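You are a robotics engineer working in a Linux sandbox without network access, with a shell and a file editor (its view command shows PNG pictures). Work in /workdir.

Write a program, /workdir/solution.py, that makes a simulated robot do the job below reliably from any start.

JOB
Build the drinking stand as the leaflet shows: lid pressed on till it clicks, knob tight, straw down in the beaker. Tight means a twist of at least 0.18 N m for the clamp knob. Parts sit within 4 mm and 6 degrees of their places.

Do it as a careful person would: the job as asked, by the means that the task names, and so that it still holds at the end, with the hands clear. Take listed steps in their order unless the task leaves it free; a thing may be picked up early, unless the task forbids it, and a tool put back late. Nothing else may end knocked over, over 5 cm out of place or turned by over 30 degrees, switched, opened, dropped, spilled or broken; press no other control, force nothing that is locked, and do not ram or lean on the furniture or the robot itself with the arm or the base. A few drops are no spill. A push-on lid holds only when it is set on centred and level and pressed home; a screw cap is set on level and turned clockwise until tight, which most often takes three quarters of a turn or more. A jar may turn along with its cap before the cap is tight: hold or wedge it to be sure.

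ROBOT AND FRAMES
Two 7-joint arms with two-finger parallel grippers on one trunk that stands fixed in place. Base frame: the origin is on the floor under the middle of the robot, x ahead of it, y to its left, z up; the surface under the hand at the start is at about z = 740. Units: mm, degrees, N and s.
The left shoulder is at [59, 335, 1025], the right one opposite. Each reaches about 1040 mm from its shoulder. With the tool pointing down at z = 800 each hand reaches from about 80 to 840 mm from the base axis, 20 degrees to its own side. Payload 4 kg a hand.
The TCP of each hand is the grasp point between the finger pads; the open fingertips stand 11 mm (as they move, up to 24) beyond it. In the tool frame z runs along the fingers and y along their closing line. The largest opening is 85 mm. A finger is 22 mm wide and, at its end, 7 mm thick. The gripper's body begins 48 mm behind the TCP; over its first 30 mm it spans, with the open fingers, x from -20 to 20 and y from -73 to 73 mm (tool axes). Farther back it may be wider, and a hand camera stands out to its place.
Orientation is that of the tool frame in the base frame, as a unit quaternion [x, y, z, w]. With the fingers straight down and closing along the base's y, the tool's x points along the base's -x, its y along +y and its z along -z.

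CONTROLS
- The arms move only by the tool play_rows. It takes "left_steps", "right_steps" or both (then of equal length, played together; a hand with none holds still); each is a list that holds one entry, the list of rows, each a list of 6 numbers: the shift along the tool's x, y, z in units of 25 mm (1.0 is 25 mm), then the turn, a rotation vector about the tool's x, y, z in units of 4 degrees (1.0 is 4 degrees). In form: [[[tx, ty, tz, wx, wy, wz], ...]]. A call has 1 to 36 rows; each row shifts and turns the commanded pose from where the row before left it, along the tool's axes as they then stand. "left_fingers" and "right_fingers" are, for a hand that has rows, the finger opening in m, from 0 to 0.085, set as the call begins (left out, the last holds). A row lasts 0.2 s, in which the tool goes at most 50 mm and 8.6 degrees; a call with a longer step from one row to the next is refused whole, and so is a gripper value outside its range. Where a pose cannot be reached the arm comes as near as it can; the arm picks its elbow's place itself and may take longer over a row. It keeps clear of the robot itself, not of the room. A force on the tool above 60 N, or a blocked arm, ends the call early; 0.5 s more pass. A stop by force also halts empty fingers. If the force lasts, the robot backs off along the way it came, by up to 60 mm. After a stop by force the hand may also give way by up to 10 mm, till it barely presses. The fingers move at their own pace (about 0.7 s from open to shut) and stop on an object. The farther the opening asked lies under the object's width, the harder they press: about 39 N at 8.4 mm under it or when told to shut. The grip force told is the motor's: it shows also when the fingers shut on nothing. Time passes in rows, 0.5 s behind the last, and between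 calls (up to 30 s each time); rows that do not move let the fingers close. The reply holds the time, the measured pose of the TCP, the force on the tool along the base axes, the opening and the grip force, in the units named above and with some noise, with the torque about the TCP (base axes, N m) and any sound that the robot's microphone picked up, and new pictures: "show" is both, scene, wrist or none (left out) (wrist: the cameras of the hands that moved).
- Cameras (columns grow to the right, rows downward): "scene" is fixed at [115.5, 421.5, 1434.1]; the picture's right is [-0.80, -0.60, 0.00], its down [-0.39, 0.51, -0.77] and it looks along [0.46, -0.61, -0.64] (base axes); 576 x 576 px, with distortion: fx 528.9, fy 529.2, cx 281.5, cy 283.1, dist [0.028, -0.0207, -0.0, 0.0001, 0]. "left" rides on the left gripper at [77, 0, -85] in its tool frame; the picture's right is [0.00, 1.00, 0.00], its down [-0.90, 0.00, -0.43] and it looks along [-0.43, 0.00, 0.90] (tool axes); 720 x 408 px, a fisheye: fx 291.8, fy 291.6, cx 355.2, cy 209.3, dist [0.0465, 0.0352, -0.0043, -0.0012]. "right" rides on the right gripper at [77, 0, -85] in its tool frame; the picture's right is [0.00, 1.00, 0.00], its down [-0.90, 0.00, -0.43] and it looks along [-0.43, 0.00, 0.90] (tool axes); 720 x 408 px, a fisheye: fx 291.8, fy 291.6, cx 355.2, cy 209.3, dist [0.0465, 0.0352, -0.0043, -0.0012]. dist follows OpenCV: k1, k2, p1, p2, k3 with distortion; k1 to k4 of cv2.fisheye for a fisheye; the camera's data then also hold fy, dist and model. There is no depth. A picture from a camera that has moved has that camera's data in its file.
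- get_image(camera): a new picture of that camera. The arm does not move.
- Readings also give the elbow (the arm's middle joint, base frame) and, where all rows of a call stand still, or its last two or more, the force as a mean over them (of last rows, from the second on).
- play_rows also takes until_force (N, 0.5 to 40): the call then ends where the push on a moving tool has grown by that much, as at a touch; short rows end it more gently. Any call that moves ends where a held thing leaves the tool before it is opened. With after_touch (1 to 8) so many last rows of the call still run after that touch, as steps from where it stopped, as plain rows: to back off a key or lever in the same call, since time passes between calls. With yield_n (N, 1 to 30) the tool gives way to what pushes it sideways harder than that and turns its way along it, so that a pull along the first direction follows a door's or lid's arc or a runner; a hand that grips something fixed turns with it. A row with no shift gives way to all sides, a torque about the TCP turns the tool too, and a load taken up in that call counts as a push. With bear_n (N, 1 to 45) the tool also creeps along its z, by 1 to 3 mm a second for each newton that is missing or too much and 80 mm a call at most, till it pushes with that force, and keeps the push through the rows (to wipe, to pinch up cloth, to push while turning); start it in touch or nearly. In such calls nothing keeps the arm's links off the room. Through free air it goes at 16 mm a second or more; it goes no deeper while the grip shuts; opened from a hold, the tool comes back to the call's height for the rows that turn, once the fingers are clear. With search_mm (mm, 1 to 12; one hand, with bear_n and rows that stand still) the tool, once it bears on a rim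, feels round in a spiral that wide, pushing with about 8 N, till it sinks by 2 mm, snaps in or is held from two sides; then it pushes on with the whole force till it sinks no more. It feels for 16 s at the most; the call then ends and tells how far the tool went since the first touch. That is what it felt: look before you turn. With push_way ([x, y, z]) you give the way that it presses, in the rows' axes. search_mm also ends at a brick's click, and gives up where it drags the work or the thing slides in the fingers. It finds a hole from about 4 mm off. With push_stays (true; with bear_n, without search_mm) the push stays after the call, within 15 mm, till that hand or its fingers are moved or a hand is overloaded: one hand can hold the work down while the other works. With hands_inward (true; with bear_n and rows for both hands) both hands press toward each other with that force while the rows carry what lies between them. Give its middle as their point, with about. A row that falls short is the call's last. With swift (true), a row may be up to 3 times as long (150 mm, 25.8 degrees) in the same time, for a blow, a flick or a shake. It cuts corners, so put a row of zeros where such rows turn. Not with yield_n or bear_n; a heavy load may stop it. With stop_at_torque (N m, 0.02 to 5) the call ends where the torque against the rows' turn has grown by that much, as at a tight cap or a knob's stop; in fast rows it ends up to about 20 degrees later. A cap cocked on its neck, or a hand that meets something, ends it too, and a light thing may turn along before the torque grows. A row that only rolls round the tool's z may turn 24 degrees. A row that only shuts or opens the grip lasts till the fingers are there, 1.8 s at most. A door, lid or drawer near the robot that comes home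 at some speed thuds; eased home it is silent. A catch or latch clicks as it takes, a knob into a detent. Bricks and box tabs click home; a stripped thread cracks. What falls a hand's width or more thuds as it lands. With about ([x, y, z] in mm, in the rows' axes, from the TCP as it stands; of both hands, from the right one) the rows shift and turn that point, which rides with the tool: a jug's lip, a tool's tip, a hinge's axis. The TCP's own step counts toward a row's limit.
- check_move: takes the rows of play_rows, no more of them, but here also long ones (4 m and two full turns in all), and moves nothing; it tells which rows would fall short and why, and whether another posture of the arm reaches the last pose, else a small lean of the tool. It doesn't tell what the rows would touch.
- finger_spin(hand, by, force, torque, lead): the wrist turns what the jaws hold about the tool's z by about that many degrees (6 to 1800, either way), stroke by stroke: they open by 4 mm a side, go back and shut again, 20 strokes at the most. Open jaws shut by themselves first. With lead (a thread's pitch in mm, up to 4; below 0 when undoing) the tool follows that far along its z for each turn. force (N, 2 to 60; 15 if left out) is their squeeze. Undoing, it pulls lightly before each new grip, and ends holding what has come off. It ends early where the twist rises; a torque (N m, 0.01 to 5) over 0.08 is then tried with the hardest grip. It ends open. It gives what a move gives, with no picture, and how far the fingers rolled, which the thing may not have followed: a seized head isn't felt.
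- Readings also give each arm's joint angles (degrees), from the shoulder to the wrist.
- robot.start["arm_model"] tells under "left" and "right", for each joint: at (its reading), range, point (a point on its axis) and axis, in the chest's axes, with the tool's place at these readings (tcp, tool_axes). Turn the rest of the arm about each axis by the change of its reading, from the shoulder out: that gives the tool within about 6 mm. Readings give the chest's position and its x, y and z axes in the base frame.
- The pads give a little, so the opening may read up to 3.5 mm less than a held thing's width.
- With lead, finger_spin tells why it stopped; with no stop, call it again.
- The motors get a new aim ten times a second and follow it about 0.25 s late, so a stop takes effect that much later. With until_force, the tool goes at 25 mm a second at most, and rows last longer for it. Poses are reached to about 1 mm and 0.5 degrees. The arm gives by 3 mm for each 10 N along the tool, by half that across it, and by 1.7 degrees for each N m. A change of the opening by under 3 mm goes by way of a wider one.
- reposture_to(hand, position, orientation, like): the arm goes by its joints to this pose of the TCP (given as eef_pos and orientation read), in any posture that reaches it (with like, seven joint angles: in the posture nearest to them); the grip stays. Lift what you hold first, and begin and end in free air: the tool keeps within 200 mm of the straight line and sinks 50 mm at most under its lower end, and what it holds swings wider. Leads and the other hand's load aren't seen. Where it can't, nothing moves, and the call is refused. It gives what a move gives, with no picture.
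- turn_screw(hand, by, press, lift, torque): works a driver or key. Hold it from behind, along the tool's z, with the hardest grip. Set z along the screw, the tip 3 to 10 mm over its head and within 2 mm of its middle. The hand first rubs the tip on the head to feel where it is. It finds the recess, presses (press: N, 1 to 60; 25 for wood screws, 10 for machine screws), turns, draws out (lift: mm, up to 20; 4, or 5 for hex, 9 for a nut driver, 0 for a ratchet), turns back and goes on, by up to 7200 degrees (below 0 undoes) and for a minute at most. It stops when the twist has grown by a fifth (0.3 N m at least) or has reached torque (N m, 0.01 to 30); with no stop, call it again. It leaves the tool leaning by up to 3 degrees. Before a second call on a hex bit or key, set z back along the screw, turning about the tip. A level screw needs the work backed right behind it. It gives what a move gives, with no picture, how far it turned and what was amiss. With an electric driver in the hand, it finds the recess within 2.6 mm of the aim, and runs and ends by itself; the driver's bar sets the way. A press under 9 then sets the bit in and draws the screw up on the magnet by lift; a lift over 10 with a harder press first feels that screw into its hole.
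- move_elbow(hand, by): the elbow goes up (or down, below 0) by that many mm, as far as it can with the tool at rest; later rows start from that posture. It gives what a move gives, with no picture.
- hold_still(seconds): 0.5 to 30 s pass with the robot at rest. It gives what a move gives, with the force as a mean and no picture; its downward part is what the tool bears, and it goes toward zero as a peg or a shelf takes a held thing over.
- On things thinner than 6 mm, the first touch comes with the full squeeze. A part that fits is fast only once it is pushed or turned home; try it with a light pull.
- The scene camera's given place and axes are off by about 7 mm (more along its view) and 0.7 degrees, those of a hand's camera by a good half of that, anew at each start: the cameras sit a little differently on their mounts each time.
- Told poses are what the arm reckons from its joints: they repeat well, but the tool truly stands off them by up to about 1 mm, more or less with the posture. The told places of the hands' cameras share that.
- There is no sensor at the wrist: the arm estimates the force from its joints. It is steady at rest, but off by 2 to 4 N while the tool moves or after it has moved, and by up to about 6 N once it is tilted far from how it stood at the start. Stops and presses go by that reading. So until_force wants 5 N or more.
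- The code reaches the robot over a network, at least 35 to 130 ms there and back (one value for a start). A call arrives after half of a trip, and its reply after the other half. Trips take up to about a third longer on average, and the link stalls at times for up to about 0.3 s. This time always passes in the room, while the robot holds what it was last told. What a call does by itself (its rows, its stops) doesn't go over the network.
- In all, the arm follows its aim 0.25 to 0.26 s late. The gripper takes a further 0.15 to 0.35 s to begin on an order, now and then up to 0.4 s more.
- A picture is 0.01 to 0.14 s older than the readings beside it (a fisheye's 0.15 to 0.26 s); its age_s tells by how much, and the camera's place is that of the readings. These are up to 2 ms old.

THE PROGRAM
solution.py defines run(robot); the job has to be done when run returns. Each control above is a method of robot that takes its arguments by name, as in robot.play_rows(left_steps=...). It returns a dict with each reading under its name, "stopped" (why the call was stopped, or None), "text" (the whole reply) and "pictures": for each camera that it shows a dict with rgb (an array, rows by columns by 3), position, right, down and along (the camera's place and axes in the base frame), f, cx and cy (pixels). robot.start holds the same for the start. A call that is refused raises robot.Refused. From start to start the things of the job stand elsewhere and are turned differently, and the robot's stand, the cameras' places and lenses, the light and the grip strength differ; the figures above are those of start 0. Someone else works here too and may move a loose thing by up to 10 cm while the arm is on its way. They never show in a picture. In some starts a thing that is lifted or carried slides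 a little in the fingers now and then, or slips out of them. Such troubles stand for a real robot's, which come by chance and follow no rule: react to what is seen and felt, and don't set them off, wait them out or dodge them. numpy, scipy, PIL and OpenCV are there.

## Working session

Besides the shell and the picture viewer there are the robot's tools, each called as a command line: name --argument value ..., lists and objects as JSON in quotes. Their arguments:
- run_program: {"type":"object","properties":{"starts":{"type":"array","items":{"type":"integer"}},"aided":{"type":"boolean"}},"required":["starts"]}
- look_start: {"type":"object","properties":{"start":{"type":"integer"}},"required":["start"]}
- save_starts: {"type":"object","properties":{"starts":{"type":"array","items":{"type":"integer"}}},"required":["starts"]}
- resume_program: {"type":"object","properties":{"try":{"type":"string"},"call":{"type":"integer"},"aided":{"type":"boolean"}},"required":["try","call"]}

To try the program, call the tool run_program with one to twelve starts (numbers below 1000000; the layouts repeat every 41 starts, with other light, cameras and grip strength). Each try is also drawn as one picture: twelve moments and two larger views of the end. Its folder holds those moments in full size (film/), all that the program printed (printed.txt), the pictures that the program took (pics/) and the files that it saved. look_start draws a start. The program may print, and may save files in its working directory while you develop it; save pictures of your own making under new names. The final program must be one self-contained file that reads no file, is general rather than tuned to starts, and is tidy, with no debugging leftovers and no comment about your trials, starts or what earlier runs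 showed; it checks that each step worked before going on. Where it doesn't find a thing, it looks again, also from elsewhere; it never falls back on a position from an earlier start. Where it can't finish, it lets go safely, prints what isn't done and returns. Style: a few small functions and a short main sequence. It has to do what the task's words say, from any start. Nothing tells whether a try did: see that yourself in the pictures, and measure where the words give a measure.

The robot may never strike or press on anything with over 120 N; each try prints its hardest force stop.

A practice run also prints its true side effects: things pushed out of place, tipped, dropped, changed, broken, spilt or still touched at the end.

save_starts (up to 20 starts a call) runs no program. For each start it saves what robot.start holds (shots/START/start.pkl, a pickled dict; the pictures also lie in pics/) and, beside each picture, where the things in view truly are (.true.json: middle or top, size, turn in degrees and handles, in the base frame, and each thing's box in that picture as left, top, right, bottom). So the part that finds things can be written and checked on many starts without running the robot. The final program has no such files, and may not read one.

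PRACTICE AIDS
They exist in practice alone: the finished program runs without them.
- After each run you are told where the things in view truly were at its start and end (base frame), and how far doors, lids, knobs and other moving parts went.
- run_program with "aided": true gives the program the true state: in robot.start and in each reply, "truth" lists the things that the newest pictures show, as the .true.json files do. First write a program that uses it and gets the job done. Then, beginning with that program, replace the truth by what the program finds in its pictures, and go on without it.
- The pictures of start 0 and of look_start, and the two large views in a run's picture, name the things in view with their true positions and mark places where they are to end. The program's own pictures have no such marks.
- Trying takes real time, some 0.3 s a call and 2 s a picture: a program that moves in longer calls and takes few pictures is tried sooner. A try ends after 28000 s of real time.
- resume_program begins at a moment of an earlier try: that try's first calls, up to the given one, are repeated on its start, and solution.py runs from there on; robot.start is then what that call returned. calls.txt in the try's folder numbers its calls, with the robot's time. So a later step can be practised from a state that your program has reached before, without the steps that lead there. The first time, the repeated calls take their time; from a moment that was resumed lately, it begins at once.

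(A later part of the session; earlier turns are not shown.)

```bash
cd /workdir; cat src/3_move.py src/4_bench.py
```

```text
# ---------------------------------------------------------------- moving

def clearance(poses, balls, things):
    """For each tool pose: the least gap between the balls and the things, up to 40 mm."""
    centres = mapped(poses, balls[:, :3])
    radii = np.broadcast_to(balls[:, 3], centres.shape[:-1])
    gaps = np.full(radii.shape, 40.0)
    for thing in things:
        local = mapped(inv(thing.pose), centres)
        near = norm(local - thing.middle, axis=-1) < thing.radius + radii + 40
        gaps[near] = np.minimum(gaps[near], distance(thing.bulk, local[near]) - radii[near])
    return gaps.min(-1)


def headroom(poses, balls):
    return (mapped(poses, balls[:, :3])[..., 2] - balls[:, 3]).min(-1) - TABLE


def tool_poses(places):
    """Tool poses from rows of x, y, z, yaw, pitch, roll; with no turn the fingers point down."""
    return frame(*np.moveaxis(np.asarray(places), -1, 0)) @ DOWN


def between(places, step, turn):
    """Places along the lines through the given ones, at most a step and a turn apart."""
    counts = [int(max(norm((b - a)[:3]) / step, norm((b - a)[3:]) / turn)) + 1 for a, b in zip(places, places[1:])]
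    return np.vstack([np.linspace(a, b, count + 1)[1:] for a, b, count in zip(places, places[1:], counts)])


class Hand:
    """One arm with its gripper and camera. held is the thing in it and hold that thing's pose in the tool frame."""

    def __init__(self, robot, side):
        self.robot, self.side, self.sign = robot, side, 1 if side == 'left' else -1
        self.shoulder = np.add(robot.start['chest position'], [60, 333 * self.sign, 0])
        self.park = tool_poses([350, 470 * self.sign, 1100, 60 * self.sign, 0, 0])
        self.mount, self.table_colour, self.held, self.hold = np.eye(4), None, None, None
        self.read(robot.start)

    def read(self, reply):
        self.pose = rigid(reply[f'{self.side}_eef_pos'], Rotation.from_quat(reply[f'{self.side}_orientation']))
        self.opening, self.force = reply[f'{self.side}_opening'], np.array(reply[f'{self.side}_wrist_force'])
        self.text, self.stopped = reply.get('text', ''), reply.get('stopped')
        if self.held and self.opening < self.held.grips[0][2] - 6:
            lost, self.held = self.held, None
            lost.pose, lost.doubted = None, True
            raise Trouble(f'the {lost.name} slipped out')

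    def call(self, control, **arguments):
        try:
            return getattr(self.robot, control)(**arguments)
        except self.robot.Refused as refusal:
            raise Trouble(f'{control} was refused: {refusal}')

    def look(self):
        self.read(self.call('hold_still', seconds=.6))
        return Picture(self.call('get_image', camera=self.side)['pictures'][self.side], self)

    def posture(self, poses):
        """The wrist's place from the shoulder, the forearm's angle to that line, and the yaw in the middle of the range."""
        wrist = poses[..., :3, 3] - 309.5 * poses[..., :3, 2] - self.shoulder
        length = np.clip(norm(wrist, axis=-1), 110, 735)
        forearm = np.degrees(np.arccos((length ** 2 - 78225) / (628.8 * length)))
        return wrist, forearm, np.degrees(np.arctan2(wrist[..., 1], wrist[..., 0])) + (180 - .55 * forearm) * self.sign

    def twist(self, poses):
        return (heading(poses @ DOWN) - self.posture(poses)[2] + 180) % 360 - 180

    def place_of(self, pose):
        lean = Rotation.from_matrix((pose @ DOWN)[:3, :3]).as_euler('ZYX', degrees=True)[1:]
        return np.r_[pose[:3, 3], self.posture(pose)[2] + self.twist(pose), lean]

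    def reach(self, poses):
        """Roughly how many mm each pose lies within the arm's reach, on its own side of the other arm."""
        wrist, forearm, _ = self.posture(poses)
        length = norm(wrist, axis=-1)
        bend = np.degrees(np.arccos(np.clip((wrist * poses[..., :3, 2]).sum(-1) / length, -1, 1))) - .8 * forearm
        return np.min([724 - length, length - 280, 4 * (108 - bend), 3 * (160 - abs(self.twist(poses))),
                       wrist[..., 0] - 110, poses[..., 1, 3] * self.sign + 300], 0)

    def rows(self, poses):
        return [(gap(np.eye(4), inv(a) @ b) / [25, 25, 25, 4, 4, 4]).tolist() for a, b in zip([self.pose, *poses], poses)]

    def can_pass(self, places):
        rows = self.rows(tool_poses(between([self.place_of(self.pose), *places], 200, 40)))
        try:
            return 'fall short' not in self.call('check_move', **{f'{self.side}_steps': [rows]})['text']
        except Trouble:
            return True

    def play(self, poses, opening=None, **options):
        """Goes through the poses; with until_force it returns whether it touched."""
        rows = self.rows(poses)
        if opening is not None:
            options[f'{self.side}_fingers'] = opening / 1000
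        for first in range(0, len(rows), 36):
            self.read(self.call('play_rows', **{f'{self.side}_steps': [rows[first:first + 36]]}, **options))
            if 'out of reach' in self.text or self.stopped and 'until_force' not in options:
                raise Trouble(f'the {self.side} arm stopped short: {self.stopped or "out of reach"}')
            if self.stopped:
                return True
        return False

    def shift(self, pose, step=12, **options):
        """A straight move."""
        steps = between([np.zeros(6), gap(self.pose, pose)], step, 4)
        return self.play(nudged(self.pose, steps), **options)

    def grip(self, opening):
        self.play([self.pose] * 4, opening)

    def balls(self, opening):
        balls = hand_balls(opening)
        if self.held:
            points = mapped(self.hold, np.vstack([self.held.skin[:80], self.held.creases[::8, :3]]))
            balls = np.vstack([balls, np.c_[points, np.full(len(points), 2)]])
        return balls

    def routes(self, goal):
        """Ways to the goal, each as a few places, the short ones first."""
        ends = np.array([self.place_of(self.pose), self.place_of(goal)])
        ends = np.array([ends[0], ends.mean(0), ends[1]])
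        inward = (self.shoulder - ends[:, :3]) * [1, 1, 0] / 600
        ways = [ends[1:]]
        for wild in np.linspace(0, 1, 150):
            rise = np.maximum(random.uniform(760, 1150) - ends[:, 2], random.uniform(0, 60, 3))[:, None]
            vias = ends + random.normal(size=(3, 6)) * [[25], [70], [25]] * [1, 1, .3, .3, .2, 0] * wild
            vias[:, :3] += rise * ([0, 0, 1] + inward * wild * random.uniform(0, .8))
            ways.append([*vias, ends[2]])
        return sorted(([ends[0], *way] for way in ways), key=lambda way: len(between(way, 15, 3.5)))

    def travel(self, goal, things, opening=None):
        """Goes to the goal by a short way that keeps clear of the things."""
        balls, options = self.balls(max(self.opening, opening or 0)), []
        for way in self.routes(goal):
            poses = tool_poses(np.vstack([way[0], between(way, 15, 3.5)]))
            if options and len(poses) > min(cost for cost, _ in options):
                break
            ramp = np.minimum(np.arange(len(poses)), np.arange(len(poses))[::-1])
            reach = self.reach(poses)
            if reach.min() < min(0, reach[0] - 5, reach[-1] - 5):
                continue
            gaps = np.minimum(clearance(poses, balls, things), headroom(poses, balls))
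            if (gaps > np.minimum(12, min(gaps[0], gaps[-1]) - 3 + 2 * ramp)).all():
                options.append((len(poses) + np.maximum(35 - gaps, 0).sum() / 6, way))
        for _, way in sorted(options, key=lambda option: option[0])[:4]:
            if self.can_pass(way[1:]):
                return self.play(tool_poses(between(way, 30, 7)), opening)
        raise Trouble(f'no free way for the {self.side} arm')

    def go_home(self):
        """From free air to the parking place, in the posture with the elbow out."""
        self.read(self.call('reposture_to', hand=self.side, position=self.park[:3, 3].tolist(),
                            orientation=Rotation.from_matrix(self.park[:3, :3]).as_quat().tolist(),
                            like=[-88, 33, -106, 95, 32, 95, 101]))
# ---------------------------------------------------------------- knowing where things are

FOUND = .85
FLAT, TIPPED = [6, 6, .15, .1, .1, 6], [6, 6, 2, 4, 4, 6]
HOLES = {'post': frame(-30, 0, 5), 'straw': frame(35, 0, 4)}
HIGH_VIEWS = [(480, 360, 1070, 15), (470, 130, 1070, 95), (620, 280, 1060, 185)]


class Bench:
    """The hands and what is known of the things."""

    def __init__(self, robot):
        self.hands, self.things = [Hand(robot, 'left'), Hand(robot, 'right')], catalogue()
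        self.base, self.block = self.things['base'], self.things['block']

    def others(self, *skip):
        return [thing for thing in self.things.values() if thing.pose is not None and thing not in skip]

    def travel(self, hand, goal, opening=None):
        for other in self.hands:
            if other is not hand and norm(gap(other.pose, other.park)) > 10:
                other.travel(other.park, self.others())
        hand.travel(goal, self.others(hand.held), opening)

    def note(self, thing, pose):
        """Notes a thing's new pose, and with it those of the things on it."""
        if thing.pose is not None:
            pose = thing.turned_like(pose, thing.pose)
        for rider in self.others():
            if rider.carrier is thing:
                rider.pose = pose @ inv(thing.pose) @ rider.pose
        thing.pose = pose

    def on_table(self, thing, pictures, centre, span, rests):
        """The best fit of the thing resting on the table within a span of x, y and yaw."""
        others, fits = self.others(thing), []
        count = int(np.clip(60 * span[0], 1500, 24000))
        for rest in rests:
            upright = rest[2, 2] > .9
            for pose in search(thing, pictures, others, centre, rest, [*span[:2], 0, 0, 0, span[2]], count):
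                fits += [refine(thing, pose @ frame(yaw=turn), pictures, others, FLAT if upright else TIPPED)
                         for turn in ((0, 30, 60) if thing.turns == 4 and upright else (0,))]
        return max(fits, key=lambda fit: fit.score + .08 * (fit.pose[2, 2] > .9))

    def standing(self, thing, pose, pictures):
        """The fit of a thing that stands in or on another, about where the pose says."""
        others = self.others(thing)
        if thing.name != 'straw':
            return refine(thing, pose, pictures, others, [2, 2, .3, .2, .2, 1.5])
        leaning = search(thing, pictures, [], pose, np.eye(4), [1.5, 1.5, 0, 3, 3, 0], 1500)[0]
        return refine(thing, leaning, pictures, others, [1.5, 1.5, .3, 1, 1, 1], pose)

    def find(self, thing, pictures):
        """Looks for a thing in the block, on the stand and all over the table."""
        homes = [(self.base, self.base.pose @ thing.seat)] if thing.onto and self.may_follow(thing) else []
        if thing.name in HOLES:
            homes += [(self.block, self.block.pose @ frame(yaw=turn) @ HOLES[thing.name]) for turn in (0, 180)]
        options = [(carrier, self.standing(thing, pose, pictures)) for carrier, pose in homes]
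        if thing.name == 'leaflet':
            options.append((None, self.on_table(thing, pictures, frame(850, 0, TABLE), [200, 400, 30], thing.rests)))
        elif not any(fit.score > FOUND for _, fit in options):
            span = [*(AREA[1] - AREA[0]) / 2, 180]
            options.append((None, self.on_table(thing, pictures, frame(*AREA.mean(0), TABLE), span, thing.rests)))
        carrier, fit = max(options, key=lambda option: option[1].score)
        thing.doubted = fit.score < FOUND
        if not thing.doubted:
            thing.carrier = carrier
            self.note(thing, fit.pose)

    def may_follow(self, thing):
        """Whether all the parts before this one are on the stand."""
        parts = [part for part in self.things.values() if part.onto]
        return all(part.carrier is self.base for part in parts[:parts.index(thing)])

    def tour(self, hand, views):
        pictures = []
        for x, y, z, yaw in views:
            pose = tool_poses([x, y * hand.sign, z, yaw * hand.sign, 0, 0])
            if hand.reach(pose) > 0:
                self.travel(hand, pose, 85)
                pictures.append(hand.look())
        return pictures

    def low_views(self, hand, thing):
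        """Pictures of a thing from near by, from three sides."""
        pictures, balls = [], hand_balls(85)
        for yaw in (190, 105, 20):
            poses = frame(*mapped(thing.pose, thing.middle)[0, :2], np.arange(830, 1080, 30), yaw * hand.sign) @ DOWN
            poses = poses[(clearance(poses, balls, self.others()) > 35) & (hand.reach(poses) > 0)]
            if len(poses):
                self.travel(hand, poses[0], 85)
                pictures.append(hand.look())
        return pictures

    def first_survey(self):
        """Finds the things and, with their help, how the cameras sit."""
        tours = {hand: self.tour(hand, HIGH_VIEWS) for hand in self.hands}
        marks = [self.things[name] for name in ('block', 'base', 'ring', 'beaker', 'lid', 'guide')]
        for mark in marks:
            span = [*(AREA[1] - AREA[0]) / 2, 180]
            mark.pose = self.on_table(mark, sum(tours.values(), []), frame(*AREA.mean(0), TABLE), span, mark.rests[:1]).pose
        for hand in self.hands:
            calibrate(hand, tours[hand], marks, marks)
        self.find_all(sum(tours.values(), []))
        self.survey(*self.things.values())
        for hand in self.hands[::-1]:
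            known = [mark for mark in marks if not mark.doubted]
            nearest = min(marks[1:], key=lambda mark: norm(mark.pose[:2, 3] - [450, 200 * hand.sign]))
            calibrate(hand, tours[hand] + self.low_views(hand, nearest), known, self.others())

    def find_all(self, pictures):
        for thing in self.things.values():
            if thing.carrier is not self.base or thing.doubted:
                self.find(thing, pictures)

    def survey(self, *needed):
        """Looks over the table, each time from other places, until the needed things are found."""
        for _ in range(3):
            if any(thing.doubted for thing in needed):
                views = HIGH_VIEWS + random.uniform([-40, -60, -10, -5], [60, 120, 0, 25], (3, 4))
                self.find_all([picture for hand in self.hands for picture in self.tour(hand, views)])
        return not any(thing.doubted for thing in needed)

    def track(self, thing, picture, needed):
        """Measures a loose thing anew, looking around where it is not at its place."""
        upright = thing.pose[2, 2] > .9
        fit = refine(thing, thing.pose, [picture], self.others(thing), FLAT if upright else TIPPED)
        if not needed and (fit.seen < 100 or fit.score > FOUND):
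            return
        centre = frame(*mapped(thing.pose, thing.middle)[0, :2], TABLE)
        for span in ([15, 15, 15], [130, 130, 180]):
            other = self.on_table(thing, [picture], centre, span, [inv(centre) @ thing.pose])
            fit = other if other.score > fit.score + .04 else fit
            if fit.score > FOUND + .15:
                break
        if fit.score > FOUND + (0 if needed else .3):
            self.note(thing, fit.pose)
        elif needed:
            thing.doubted = True
            raise Trouble(f'the {thing.name} is not where it was')

    def inspect(self, hand, picture):
        """Measures how the held thing sits in the fingers, where it may have slid."""
        thing, pose = hand.held, hand.pose @ hand.hold
        pads = hand.pose @ frame(z=fingertips(hand.opening) - 8)
        fit = refine(thing, pose, [picture], [], [2, 2, .15, .3, .3, 1.5], frame(*pads[:3, 3]))
        starts = [pose] + search(thing, [picture], [], pads, inv(pads) @ pose, [12, 0, 16, 0, 15, 0], 3000)
        slid = max((refine(thing, start, [picture], [], [3, .5, 3, .3, 4, .5], pads) for start in starts),
                   key=lambda option: option.score)
        thing.pose = (slid if slid.score > fit.score + .06 else fit).pose
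        hand.hold = inv(hand.pose) @ thing.pose

    def observe(self, hand, *needed):
        """Takes a picture and brings up to date the held thing, the needed ones and any that were moved."""
        picture = hand.look()
        if hand.held:
            self.inspect(hand, picture)
        for thing in self.others(hand.held, self.things['leaflet']):
            if thing.carrier is None:
                self.track(thing, picture, thing in needed)
            elif thing in needed:
                fit = self.standing(thing, thing.pose, [picture])
                if fit.support > .35:
                    self.note(thing, fit.pose)
        return picture
```

```bash
cd /workdir; cat src/5_plan.py src/6_act.py dev/wrap.py dev/show.py dev/lib.py
```

```text
# ---------------------------------------------------------------- choosing grasps

BACK = frame(z=-65)
HOVER = 12

# goal is the thing's pose on the thing that it is set onto, or in the base frame where that is None.
Move = namedtuple('Move', 'cost hand grasp onto goal entry')


def wide(thing):
    return min(thing.grips[0][2] + 22, 85)


def grasps(thing):
    """Tool poses in the thing's frame, by kind and by turn about a symmetric thing, and a cost for each kind."""
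    width = thing.grips[0][2]
    sides, turns = ([0, 180], [0]) if thing.turns == 1 else ([0], np.arange(0, 360, 360 / (thing.turns or 12)))
    kinds = product(range(len(thing.grips)), sides, range(-90, 91, 10), (0, 3, 6, 10, 15))
    index, side, pitch, depth = np.array(list(kinds)).T
    x, z, _ = np.array(thing.grips)[index].T
    poses = frame(x, 0, z, side, pitch) @ DOWN @ frame(z=depth - fingertips(width))
    balls = np.vstack([hand_balls(width + 6), hand_balls(wide(thing))])
    gaps = np.min([(distance(thing.solids, mapped(poses @ frame(z=-back), balls[:, :3])) - balls[:, 3]).min(-1)
                   for back in (0, 15)], 0)
    costs = 1.5 * (15 - depth) + index + .25 * abs(pitch - 5)
    return frame(yaw=turns) @ poses[gaps > 1.8, None], costs[gaps > 1.8]


def stay_costs(hand, thing, tools, rise, others):
    """What it costs to reach these tool poses with open fingers, and to rise from them with the thing."""
    stations = [tools, tools @ frame(z=BACK[2, 3] / 2), tools @ BACK, frame(z=rise / 2) @ tools, frame(z=rise) @ tools]
    reach = np.min([hand.reach(station) for station in stations], 0)
    able = (reach > 4) & (abs(tools[..., 2, 1]) < .15) & (tools[..., 2, 2] < -.55)
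    shut, opened = hand_balls(thing.grips[0][2]), hand_balls(wide(thing))
    able[able] = headroom(tools[able], shut) > 2.2
    gaps = np.min([clearance(station[able], opened, others) for station in stations], 0)
    costs = np.full(able.shape, np.inf)
    costs[able] = np.where(gaps > 2, np.maximum(15 - gaps, 0) ** 2 / 6 + np.maximum(40 - reach[able], 0) / 3, np.inf)
    return costs + abs(hand.twist(tools)) / 60


def moves(bench, thing, start, onto, goal, entry, choices):
    """The ways to bring a thing with one grasp from a pose to a goal, the best first."""
    (poses, costs), others, result = choices, bench.others(thing), []
    end = goal if onto is None else onto.pose @ goal
    if onto is not None and thing.name == 'knob':
        costs = np.where(poses[:, 0, 2, 2] < -.999, costs, np.inf)
    for hand in bench.hands:
        put = stay_costs(hand, thing, end @ poses, entry + HOVER, others)
        kinds = np.flatnonzero(np.isfinite(put.min(1) + costs))
        take = stay_costs(hand, thing, start @ poses[kinds], 50, others)
        for kind, row in zip(kinds, take):
            first, last = poses[kind, row.argmin()], poses[kind, put[kind].argmin()]
            result.append(Move(costs[kind] + row.min() + put[kind].min(), hand, first, onto, goal @ last @ inv(first), entry))
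    return sorted((move for move in result if move.cost < np.inf), key=lambda move: move.cost)


def relays(bench, thing, seat, choices):
    """Moves to free spots on the table from where the thing can then be brought to its seat."""
    result, near = [], bench.base.pose[0, 3]
    for _ in range(200):
        spot = frame(*random.uniform([near - 150, -350], [near + 30, 250]), TABLE, random.uniform(0, 360)) @ thing.rests[0]
        if clearance(spot, np.c_[thing.skin, 0 * thing.skin[:, 0]], bench.others(thing)) > 35:
            first = moves(bench, thing, thing.pose, None, spot, 10, choices)
            second = first and moves(bench, thing, spot, *seat, choices)
            if second:
                result.append(first[0]._replace(cost=first[0].cost + second[0].cost))
        if len(result) == 10:
            break
    return sorted(result, key=lambda move: move.cost)


def plan(bench, thing, daring):
    """The best move that the arm can make; with daring, one that may be further down the list."""
    onto = bench.things[thing.onto]
    seat = onto, inv(onto.seat) @ thing.seat, thing.entry
    poses, costs = grasps(thing)
    choices = poses, costs + random.uniform(0, daring, len(costs))
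    for direct in (True, False):
        for move in (moves(bench, thing, thing.pose, *seat, choices) if direct else relays(bench, thing, seat, choices))[:12]:
            take, put = thing.pose @ move.grasp, (move.goal if move.onto is None else move.onto.pose @ move.goal) @ move.grasp
            way = [take @ BACK, take, frame(z=50) @ take, frame(z=move.entry + HOVER) @ put, put, put @ BACK]
            if move.cost < 70 + 2 * daring or not direct:
                if move.hand.can_pass([move.hand.place_of(pose) for pose in way]):
                    return move
    raise Trouble(f'no way to bring the {thing.name} to the stand')
# ---------------------------------------------------------------- building

TOUCH = 7
TAPS = [(0, 0)] + [(r * np.cos(t + r), r * np.sin(t + r)) for r in (1.4, 2.8) for t in np.arange(6) * 5 * np.pi / 3]


def pick(bench, hand, thing, grasp):
    """Grips a thing and lifts it, looking before the approach and again before the fingers shut."""
    bench.travel(hand, thing.pose @ grasp @ BACK, wide(thing))
    for stage in (BACK, np.eye(4)):
        before = thing.pose
        bench.observe(hand, thing, thing.carrier)
        if thing.apart(before, thing.pose) > 12:
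            raise Trouble(f'the {thing.name} has moved')
        hand.shift(thing.pose @ grasp @ stage)
        if stage is BACK and hand.shift(thing.pose @ grasp, until_force=TOUCH):
            raise Trouble(f'the hand met something at the {thing.name}')
    astray = gap(np.eye(4), inv(thing.pose @ grasp) @ hand.pose) * [1, 0, 1, 0, 1, 0]
    hand.grip(0)
    if not -6 < hand.opening - thing.grips[0][2] < 3:
        raise Trouble(f'the fingers missed the {thing.name}')
    hand.held, hand.hold, thing.carrier = thing, inv(grasp @ nudged(np.eye(4), astray)), None
    hand.shift(frame(z=50) @ hand.pose)


def line_up(bench, move, offset):
    """Brings the held thing over its place by sight and returns its pose there."""
    hand, thing = move.hand, move.hand.held
    for _ in range(4):
        bench.observe(hand, move.onto, move.onto and move.onto.carrier)
        goal = move.goal if move.onto is None else move.onto.pose @ move.goal
        goal = frame(*offset) @ thing.turned_like(goal, thing.pose)
        hover = frame(z=move.entry + HOVER) @ goal
        error = thing.apart(thing.pose, hover)
        if error > 15:
            bench.travel(hand, hover @ inv(hand.hold))
        else:
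            hand.shift(hover @ inv(hand.hold))
        if error < 4:
            return goal
    raise Trouble(f'the {thing.name} does not come to rest over its place')


def lower(hand, goal, entry):
    """Lowers the held thing until it touches and returns how far it then is above its goal."""
    def height():
        return (hand.pose @ hand.hold)[2, 3] - goal[2, 3]
    for force in (TOUCH, 2 * TOUCH):
        if not hand.shift(frame(z=-height() - 8) @ hand.pose, until_force=force):
            raise Trouble(f'nothing is under the {hand.held.name}')
        if not 4 < height() < entry - 20:
            break
    return height()


def press(hand):
    """Presses the lid down, a little at a time, and returns whether it clicked."""
    rest = hand.force[2]
    for _ in range(12):
        if 'snap' in hand.text or hand.force[2] - rest > 32:
            break
        hand.shift(frame(z=-2) @ hand.pose, 1)
    return 'snap' in hand.text


def tighten(hand):
    """Screws the knob down and returns whether the twist rose to well over what counts as tight."""
    hand.held = None
    for _ in range(4):
        hand.read(hand.call('finger_spin', hand=hand.side, by=1080, force=15, torque=.35, lead=1.0))
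        if hand.stopped:
            break
    return 'torque' in (hand.stopped or '')


def put(bench, move):
    """Sets the held thing in its place, feeling around for the way in where it does not go at once."""
    hand, thing = move.hand, move.hand.held
    goal = move.goal if move.onto is None else move.onto.pose @ move.goal
    bench.travel(hand, frame(z=move.entry + HOVER) @ goal @ inv(hand.hold))
    special = thing.name if move.onto else None
    for offset in TAPS:
        goal = line_up(bench, move, offset)
        above = hand.pose
        height = lower(hand, goal, move.entry)
        if press(hand) if special == 'lid' else height < (8 if special == 'knob' else 4):
            break
        hand.shift(above)
    else:
        raise Trouble(f'the {thing.name} does not go in')
    thing.pose, thing.carrier = goal, move.onto and move.onto.carrier or move.onto
    done = tighten(hand) if special == 'knob' else True
    let_go(hand, wide(thing))
    return done


def let_go(hand, opening):
    hand.held = None
    hand.grip(max(opening, hand.opening))
    hand.shift(hand.pose @ BACK)


def seated(bench, thing, pictures):
    """Whether the pictures show the part at its place on the stand."""
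    onto = bench.things[thing.onto]
    place = onto.pose @ inv(onto.seat) @ thing.seat
    fit = bench.standing(thing, place, pictures)
    if fit.support > .35:
        thing.pose = thing.turned_like(fit.pose, place)
    return fit.support > .35


def transfer(bench, thing, daring):
    """Moves a part once: onto the stand, or to a spot from where it can get there."""
    move = plan(bench, thing, daring)
    start, carrier = thing.pose, thing.carrier
    pick(bench, move.hand, thing, move.grasp)
    try:
        done = put(bench, move)
    except Trouble:
        if move.hand.held:
            move.hand.shift(frame(z=max(0, move.entry + HOVER - 30)) @ move.hand.pose)
            put(bench, move._replace(onto=None, goal=start, entry=30))
            thing.carrier = carrier
        raise
    picture = bench.observe(move.hand, thing.carrier or thing)
    if not done or move.onto and not seated(bench, thing, [picture]):
        thing.carrier, thing.doubted = None, True
        raise Trouble(f'the {thing.name} is not in its place')


def recover(bench):
    """Gets the hands out from among the things after a step went wrong."""
    for hand in bench.hands:
        if clearance(hand.pose, hand_balls(hand.opening), bench.others()) < 25 or hand.opening < 5:
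            let_go(hand, 35)


def assemble(bench, thing):
    """Works on one part until it is on the stand, and returns whether it got there."""
    for attempt in range(10):
        try:
            if not bench.survey(thing, bench.base, bench.block):
                break
            if thing.carrier is not bench.base:
                transfer(bench, thing, 4 * attempt)
        except Trouble as trouble:
            print(f'Trying again: {trouble}.')
            recover(bench)
        if thing.carrier is bench.base:
            return True
    return False


def run(robot):
    bench = Bench(robot)
    for hand in bench.hands:
        hand.shift(frame(z=max(0, 1080 - hand.pose[2, 3])) @ hand.pose, 30)
        hand.go_home()
    bench.first_survey()
    for part in bench.things.values():
        if part.onto and not assemble(bench, part):
            print(f'Not done: the {part.name} and the steps after it.')
            break
    for hand in bench.hands:
        bench.travel(hand, hand.park, 85)


# ======================= development logging
import pickle, traceback, time as _time, builtins as _b
np.set_printoptions(suppress=True, linewidth=250, precision=1)
_LOG = open('log.txt', 'w'); _S = dict(n=0, truth={}, pics=[], robot=None)
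def log(*a): _b.print(f'[{_S["n"]}]', *a, file=_LOG, flush=True)
def print(*a): _b.print(f'[{_S["n"]}]', *a); log('PRINT', *a)
_NAMES = {'stand base':'base','parts block':'block','square post':'post','steel straw':'straw','beaker ring':'ring','spacer tube':'spacer','straw guide':'guide','clamp knob':'knob','slim beaker':'beaker','beaker lid':'lid'}
def _err(thing, pose):
    t = _S['truth'].get(thing.name)
    if t is None or pose is None: return ''
    e = mapped(pose, thing.middle)[0] - t['centre']; m = 360 / (thing.turns or 1)
    return f' ERR {e}' + (f' yaw {(heading(pose) - t["yaw"] + m / 2) % m - m / 2:.1f}' if thing.turns else '') + (f' tilt{t["tilt"]}' if t['tilt'] else '')
_call = Hand.call
def call(self, control, **k):
    _S['n'] += 1; r = _call(self, control, **k)
    if control == 'get_image': _S['truth'] = {_NAMES.get(t['name']): t for t in r.get('truth') or []}
    if control == 'hold_still': _S['joints'] = r[self.side + '_joint angles']; log('  at', self.side, self.place_of(self.pose).round(), 'J', np.round(_S['joints']), 'tw', round(float(self.twist(self.pose))))
    extra = [l for l in r['text'].split('\n') if not l.startswith(('left_', 'right_', 'chest', 'clock', 'left joints', 'right joints'))]
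    if control == 'check_move':
        if 'short' in r['text']: log('check', r['text'][:200])
    elif control != 'get_image' and (r.get('stopped') or extra or control not in ('play_rows', 'hold_still')):
        log(control, self.side, np.array(r[self.side + '_eef_pos']), 'op', r[self.side + '_opening'], 'F', r[self.side + '_wrist_force'], (r.get('stopped') or '')[:50], str(extra)[:200])
    return r
Hand.call = call
_look = Hand.look
def look(self):
    p = _look(self); b = _S['bench']
    _S['pics'].append(dict(n=_S['n'], side=self.side, shot={k: v for k, v in p.shot.items() if k != 'rgb'}, pose=self.pose, opening=self.opening, mount=self.mount, colour=self.table_colour,
        held=self.held and self.held.name, hold=self.hold, truth=_S['truth'], things={t.name: (t.pose, t.carrier and t.carrier.name) for t in b.things.values()}))
    return p
Hand.look = look
def _wrap(owner, name, after):
    f = owner[name] if isinstance(owner, dict) else getattr(owner, name)
    def g(*a, **k):
        r = f(*a, **k); after(r, *a, **k); return r
    owner.__setitem__(name, g) if isinstance(owner, dict) else setattr(owner, name, g)
_refine = refine
def refine(thing, *a, **k):
    f = _refine(thing, *a, **k); _S.setdefault('fits', {}).setdefault(thing.name, []).append(f); return f
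def _fits(thing):
    F = _S.get('fits', {}).pop(thing.name, []); return ' '.join(f'{f.score:.2f}/{f.support:.2f}' for f in F[:5]) + (f' n{F[0].seen}' if F else '')
_wrap(Bench, '__init__', lambda r, b, robot: _S.update(bench=b))
_wrap(globals(), 'calibrate', lambda r, h, p, *a: (_S.pop('fits', 0), log('mount', h.side, len(p), np.array2string(gap(np.eye(4), h.mount), precision=2))))
_wrap(Bench, 'find', lambda r, b, t, p: log('find', t.name, 'DOUBT' * int(t.doubted), t.carrier and t.carrier.name, None if t.pose is None else t.pose[:3, 3], None if t.pose is None else t.pose[:3, 2], _fits(t)))
def _observed(r, b, hand, *needed):
    _S['pics'][-1]['after'] = {t.name: t.pose for t in b.things.values()}
    for t in [hand.held, *needed]:
        if t: log('  see', t.name, 'held' * (t is hand.held), _fits(t), _err(t, t.pose), f'slid {t.apart(t.pose, hand.pose @ _S["pics"][-1]["hold"]):.1f}' if t is hand.held else '')
    for t in b.others(hand.held, *needed):
        old = _S['pics'][-1]['things'][t.name][0]
        if old is not None and t.carrier is None and t.apart(old, t.pose) > 6: log('  MOVED', t.name, round(t.apart(old, t.pose)), _fits(t), _err(t, t.pose))
    _S.pop('fits', 0)
_wrap(Bench, 'observe', _observed)
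_wrap(globals(), 'plan', lambda m, b, t, d: log('PLAN', t.name, m.hand.side, 'cost', round(m.cost), 'onto', m.onto and m.onto.name, 'take', m.hand.place_of(t.pose @ m.grasp), 'put', m.hand.place_of((m.goal if m.onto is None else m.onto.pose @ m.goal) @ m.grasp)))
_wrap(globals(), 'lower', lambda h, hand, goal, e: (log('lower', hand.held.name, f'{h:.1f}'), _S.setdefault('sum', []).append(f'{hand.held.name[:2]}{h:.1f}')))
_wrap(globals(), 'seated', lambda ok, b, t, p: log('seated', t.name, ok, _fits(t), _err(t, t.pose), 'rel', gap(t.seat, t.turned_like(inv(b.base.pose) @ t.pose, t.seat))))
_run = run
def run(robot):
    t0 = _time.process_time()
    try: _run(robot)
    except Exception: print(traceback.format_exc()[-900:])
    finally:
        _b.print(' '.join(_S.get('sum', [])), f'| cpu {_time.process_time() - t0:.0f}')
        pickle.dump(_S['pics'], open('pics.pkl', 'wb'))
import sys; sys.path.insert(0,'/workdir/dev')
from lib import *
g=load('1','2'); globals().update(g)
# show.py run n1,n2 [scale] [crop x0,y0,x1,y1] [cols]
run=sys.argv[1]; ns=[int(x) for x in sys.argv[2].split(',')]; sc=int(sys.argv[3]) if len(sys.argv)>3 else 1
crop=[int(x) for x in sys.argv[4].split(',')] if len(sys.argv)>4 and sys.argv[4]!='-' else None
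C=catalogue(); ims=[]
for r,p in replay(g,run,ns):
    T=r.get('after') or {n:v[0] for n,v in r['things'].items()}
    if r['held'] and 'after' not in r: T[r['held']]=r['pose']@r['hold']
    for n,t in C.items(): t.pose=T[n]
    K=[t for t in C.values() if t.pose is not None]
    im=p.shot['rgb'].copy(); im=(255*(im/255.)**.7).astype(np.uint8); im=cv2.resize(im,None,fx=sc,fy=sc,interpolation=cv2.INTER_CUBIC)
    cs,_=cv2.findContours(cv2.resize(p.free.astype(np.uint8),None,fx=sc,fy=sc),cv2.RETR_LIST,cv2.CHAIN_APPROX_NONE); cv2.drawContours(im,cs,-1,(0,90,255),1)
    for th in K:
        e=outline(th,th.pose,p,[o for o in K if o is not th])
        for q in p.project(mapped(inv(p.pose)@th.pose,e[:,:3])):
            u,v=np.round((q+.5)*sc-.5).astype(int); im[v:v+1+(sc>1),u:u+1+(sc>1)]=(255,0,255)
    if crop: im=im[crop[1]*sc:crop[3]*sc,crop[0]*sc:crop[2]*sc].copy()
    cv2.putText(im,str(r['n']),(4,14),0,.5,(255,255,0),1); ims.append(im)
tile(ims,'/tmp/m.png',int(sys.argv[5]) if len(sys.argv)>5 else 2)
import sys,pickle,glob,json,time,os
import numpy as np
np.set_printoptions(suppress=True,linewidth=200,precision=2)
def load(*names):
    src=''.join(open(f).read()+'\n\n' for f in sorted(glob.glob('/workdir/src/[0-9]*.py')) if not names or os.path.basename(f)[0] in names)
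    open('/tmp/all_%d.py'%os.getpid(),'w').write(src)
    g={}; exec(compile(src,'/tmp/all_%d.py'%os.getpid(),'exec'),g); return g
NAMES={'stand base':'base','parts block':'block','square post':'post','steel straw':'straw','beaker ring':'ring','spacer tube':'spacer','straw guide':'guide','clamp knob':'knob','slim beaker':'beaker','beaker lid':'lid','leaflet':'leaflet'}
def true_poses(g,truth):
    frame=g['frame']; out={}
    for t in truth:
        n=NAMES.get(t['name'])
        if not n: continue
        if n=='leaflet' and t['centre'][1]>400: continue
        off={'base':-50,'ring':-49,'guide':-37.2}.get(n,0)
        out[n]=frame(*t['centre'][:2],t['foot_top_z'][0],t['yaw'])@frame(off)
        if n=='leaflet': out[n]=out[n]@frame(0,-29,133,90,-63)
    return out
class FakeHand:
    def __init__(s): s.mount=np.eye(4); s.table_colour=None
def survey(g,s,keep=(0,1,2,4,5,6)):
    D=pickle.load(open(f'/workdir/runs/014_start{s}/survey.pkl','rb')); H={'left':FakeHand(),'right':FakeHand()}; P=[]
    for i in keep:
        d=D[i]; h=H[d['side']]; r=d['reply']; h.opening=r[d['side']+'_opening']
        h.pose=g['rigid'](r[d['side']+'_eef_pos'],g['Rotation'].from_quat(r[d['side']+'_orientation'])); P.append(g['Picture'](d['pic'],h))
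    return H,P,true_poses(g,[t for d in D for t in d['truth']])
def overlay(g,pic,items,others=(),sc=2,crop=None):
    import cv2
    im=pic.shot['rgb'].copy(); im[~pic.free,2]=np.maximum(im[~pic.free,2],110); im=cv2.resize(im,None,fx=sc,fy=sc,interpolation=cv2.INTER_CUBIC)
    for th,T in items:
        e=g['outline'](th,T,pic,others)
        for p in pic.project(g['mapped'](np.linalg.inv(pic.pose)@T,e[:,:3])):
            u,v=np.round((p+.5)*sc-.5).astype(int); im[v:v+1+(sc>1),u:u+1+(sc>1)]=(255,0,255)
    return im if crop is None else im[crop[1]*sc:crop[3]*sc,crop[0]*sc:crop[2]*sc]
def tile(ims,out,cols=2):
    from PIL import Image
    h=max(i.shape[0] for i in ims); w=max(i.shape[1] for i in ims)
    ims=[np.pad(i,((0,h-i.shape[0]),(0,w-i.shape[1]),(0,0))) for i in ims]
    while len(ims)%cols: ims.append(ims[0]*0)
    Image.fromarray(np.vstack([np.hstack(ims[i:i+cols]) for i in range(0,len(ims),cols)])).save(out)
def replay(g,run,ns=None):
    """Pictures of a run, rebuilt: list of (record, Picture)."""
    from PIL import Image
    R=pickle.load(open(f'/workdir/runs/{run}/pics.pkl','rb')); fs=[f for f in sorted(glob.glob(f'/workdir/runs/{run}/pics/*.png')) if '/000_' not in f]; out=[]
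    for r,f in zip(R,fs):
        if ns is not None and r['n'] not in ns: continue
        h=FakeHand(); h.pose,h.opening,h.mount,h.table_colour,h.side=r['pose'],r['opening'],r['mount'],r['colour'],r['side']
        r['file']=f; out.append((r,g['Picture'](dict(r['shot'],rgb=np.array(Image.open(f).convert('RGB'))),h)))
    return out
```

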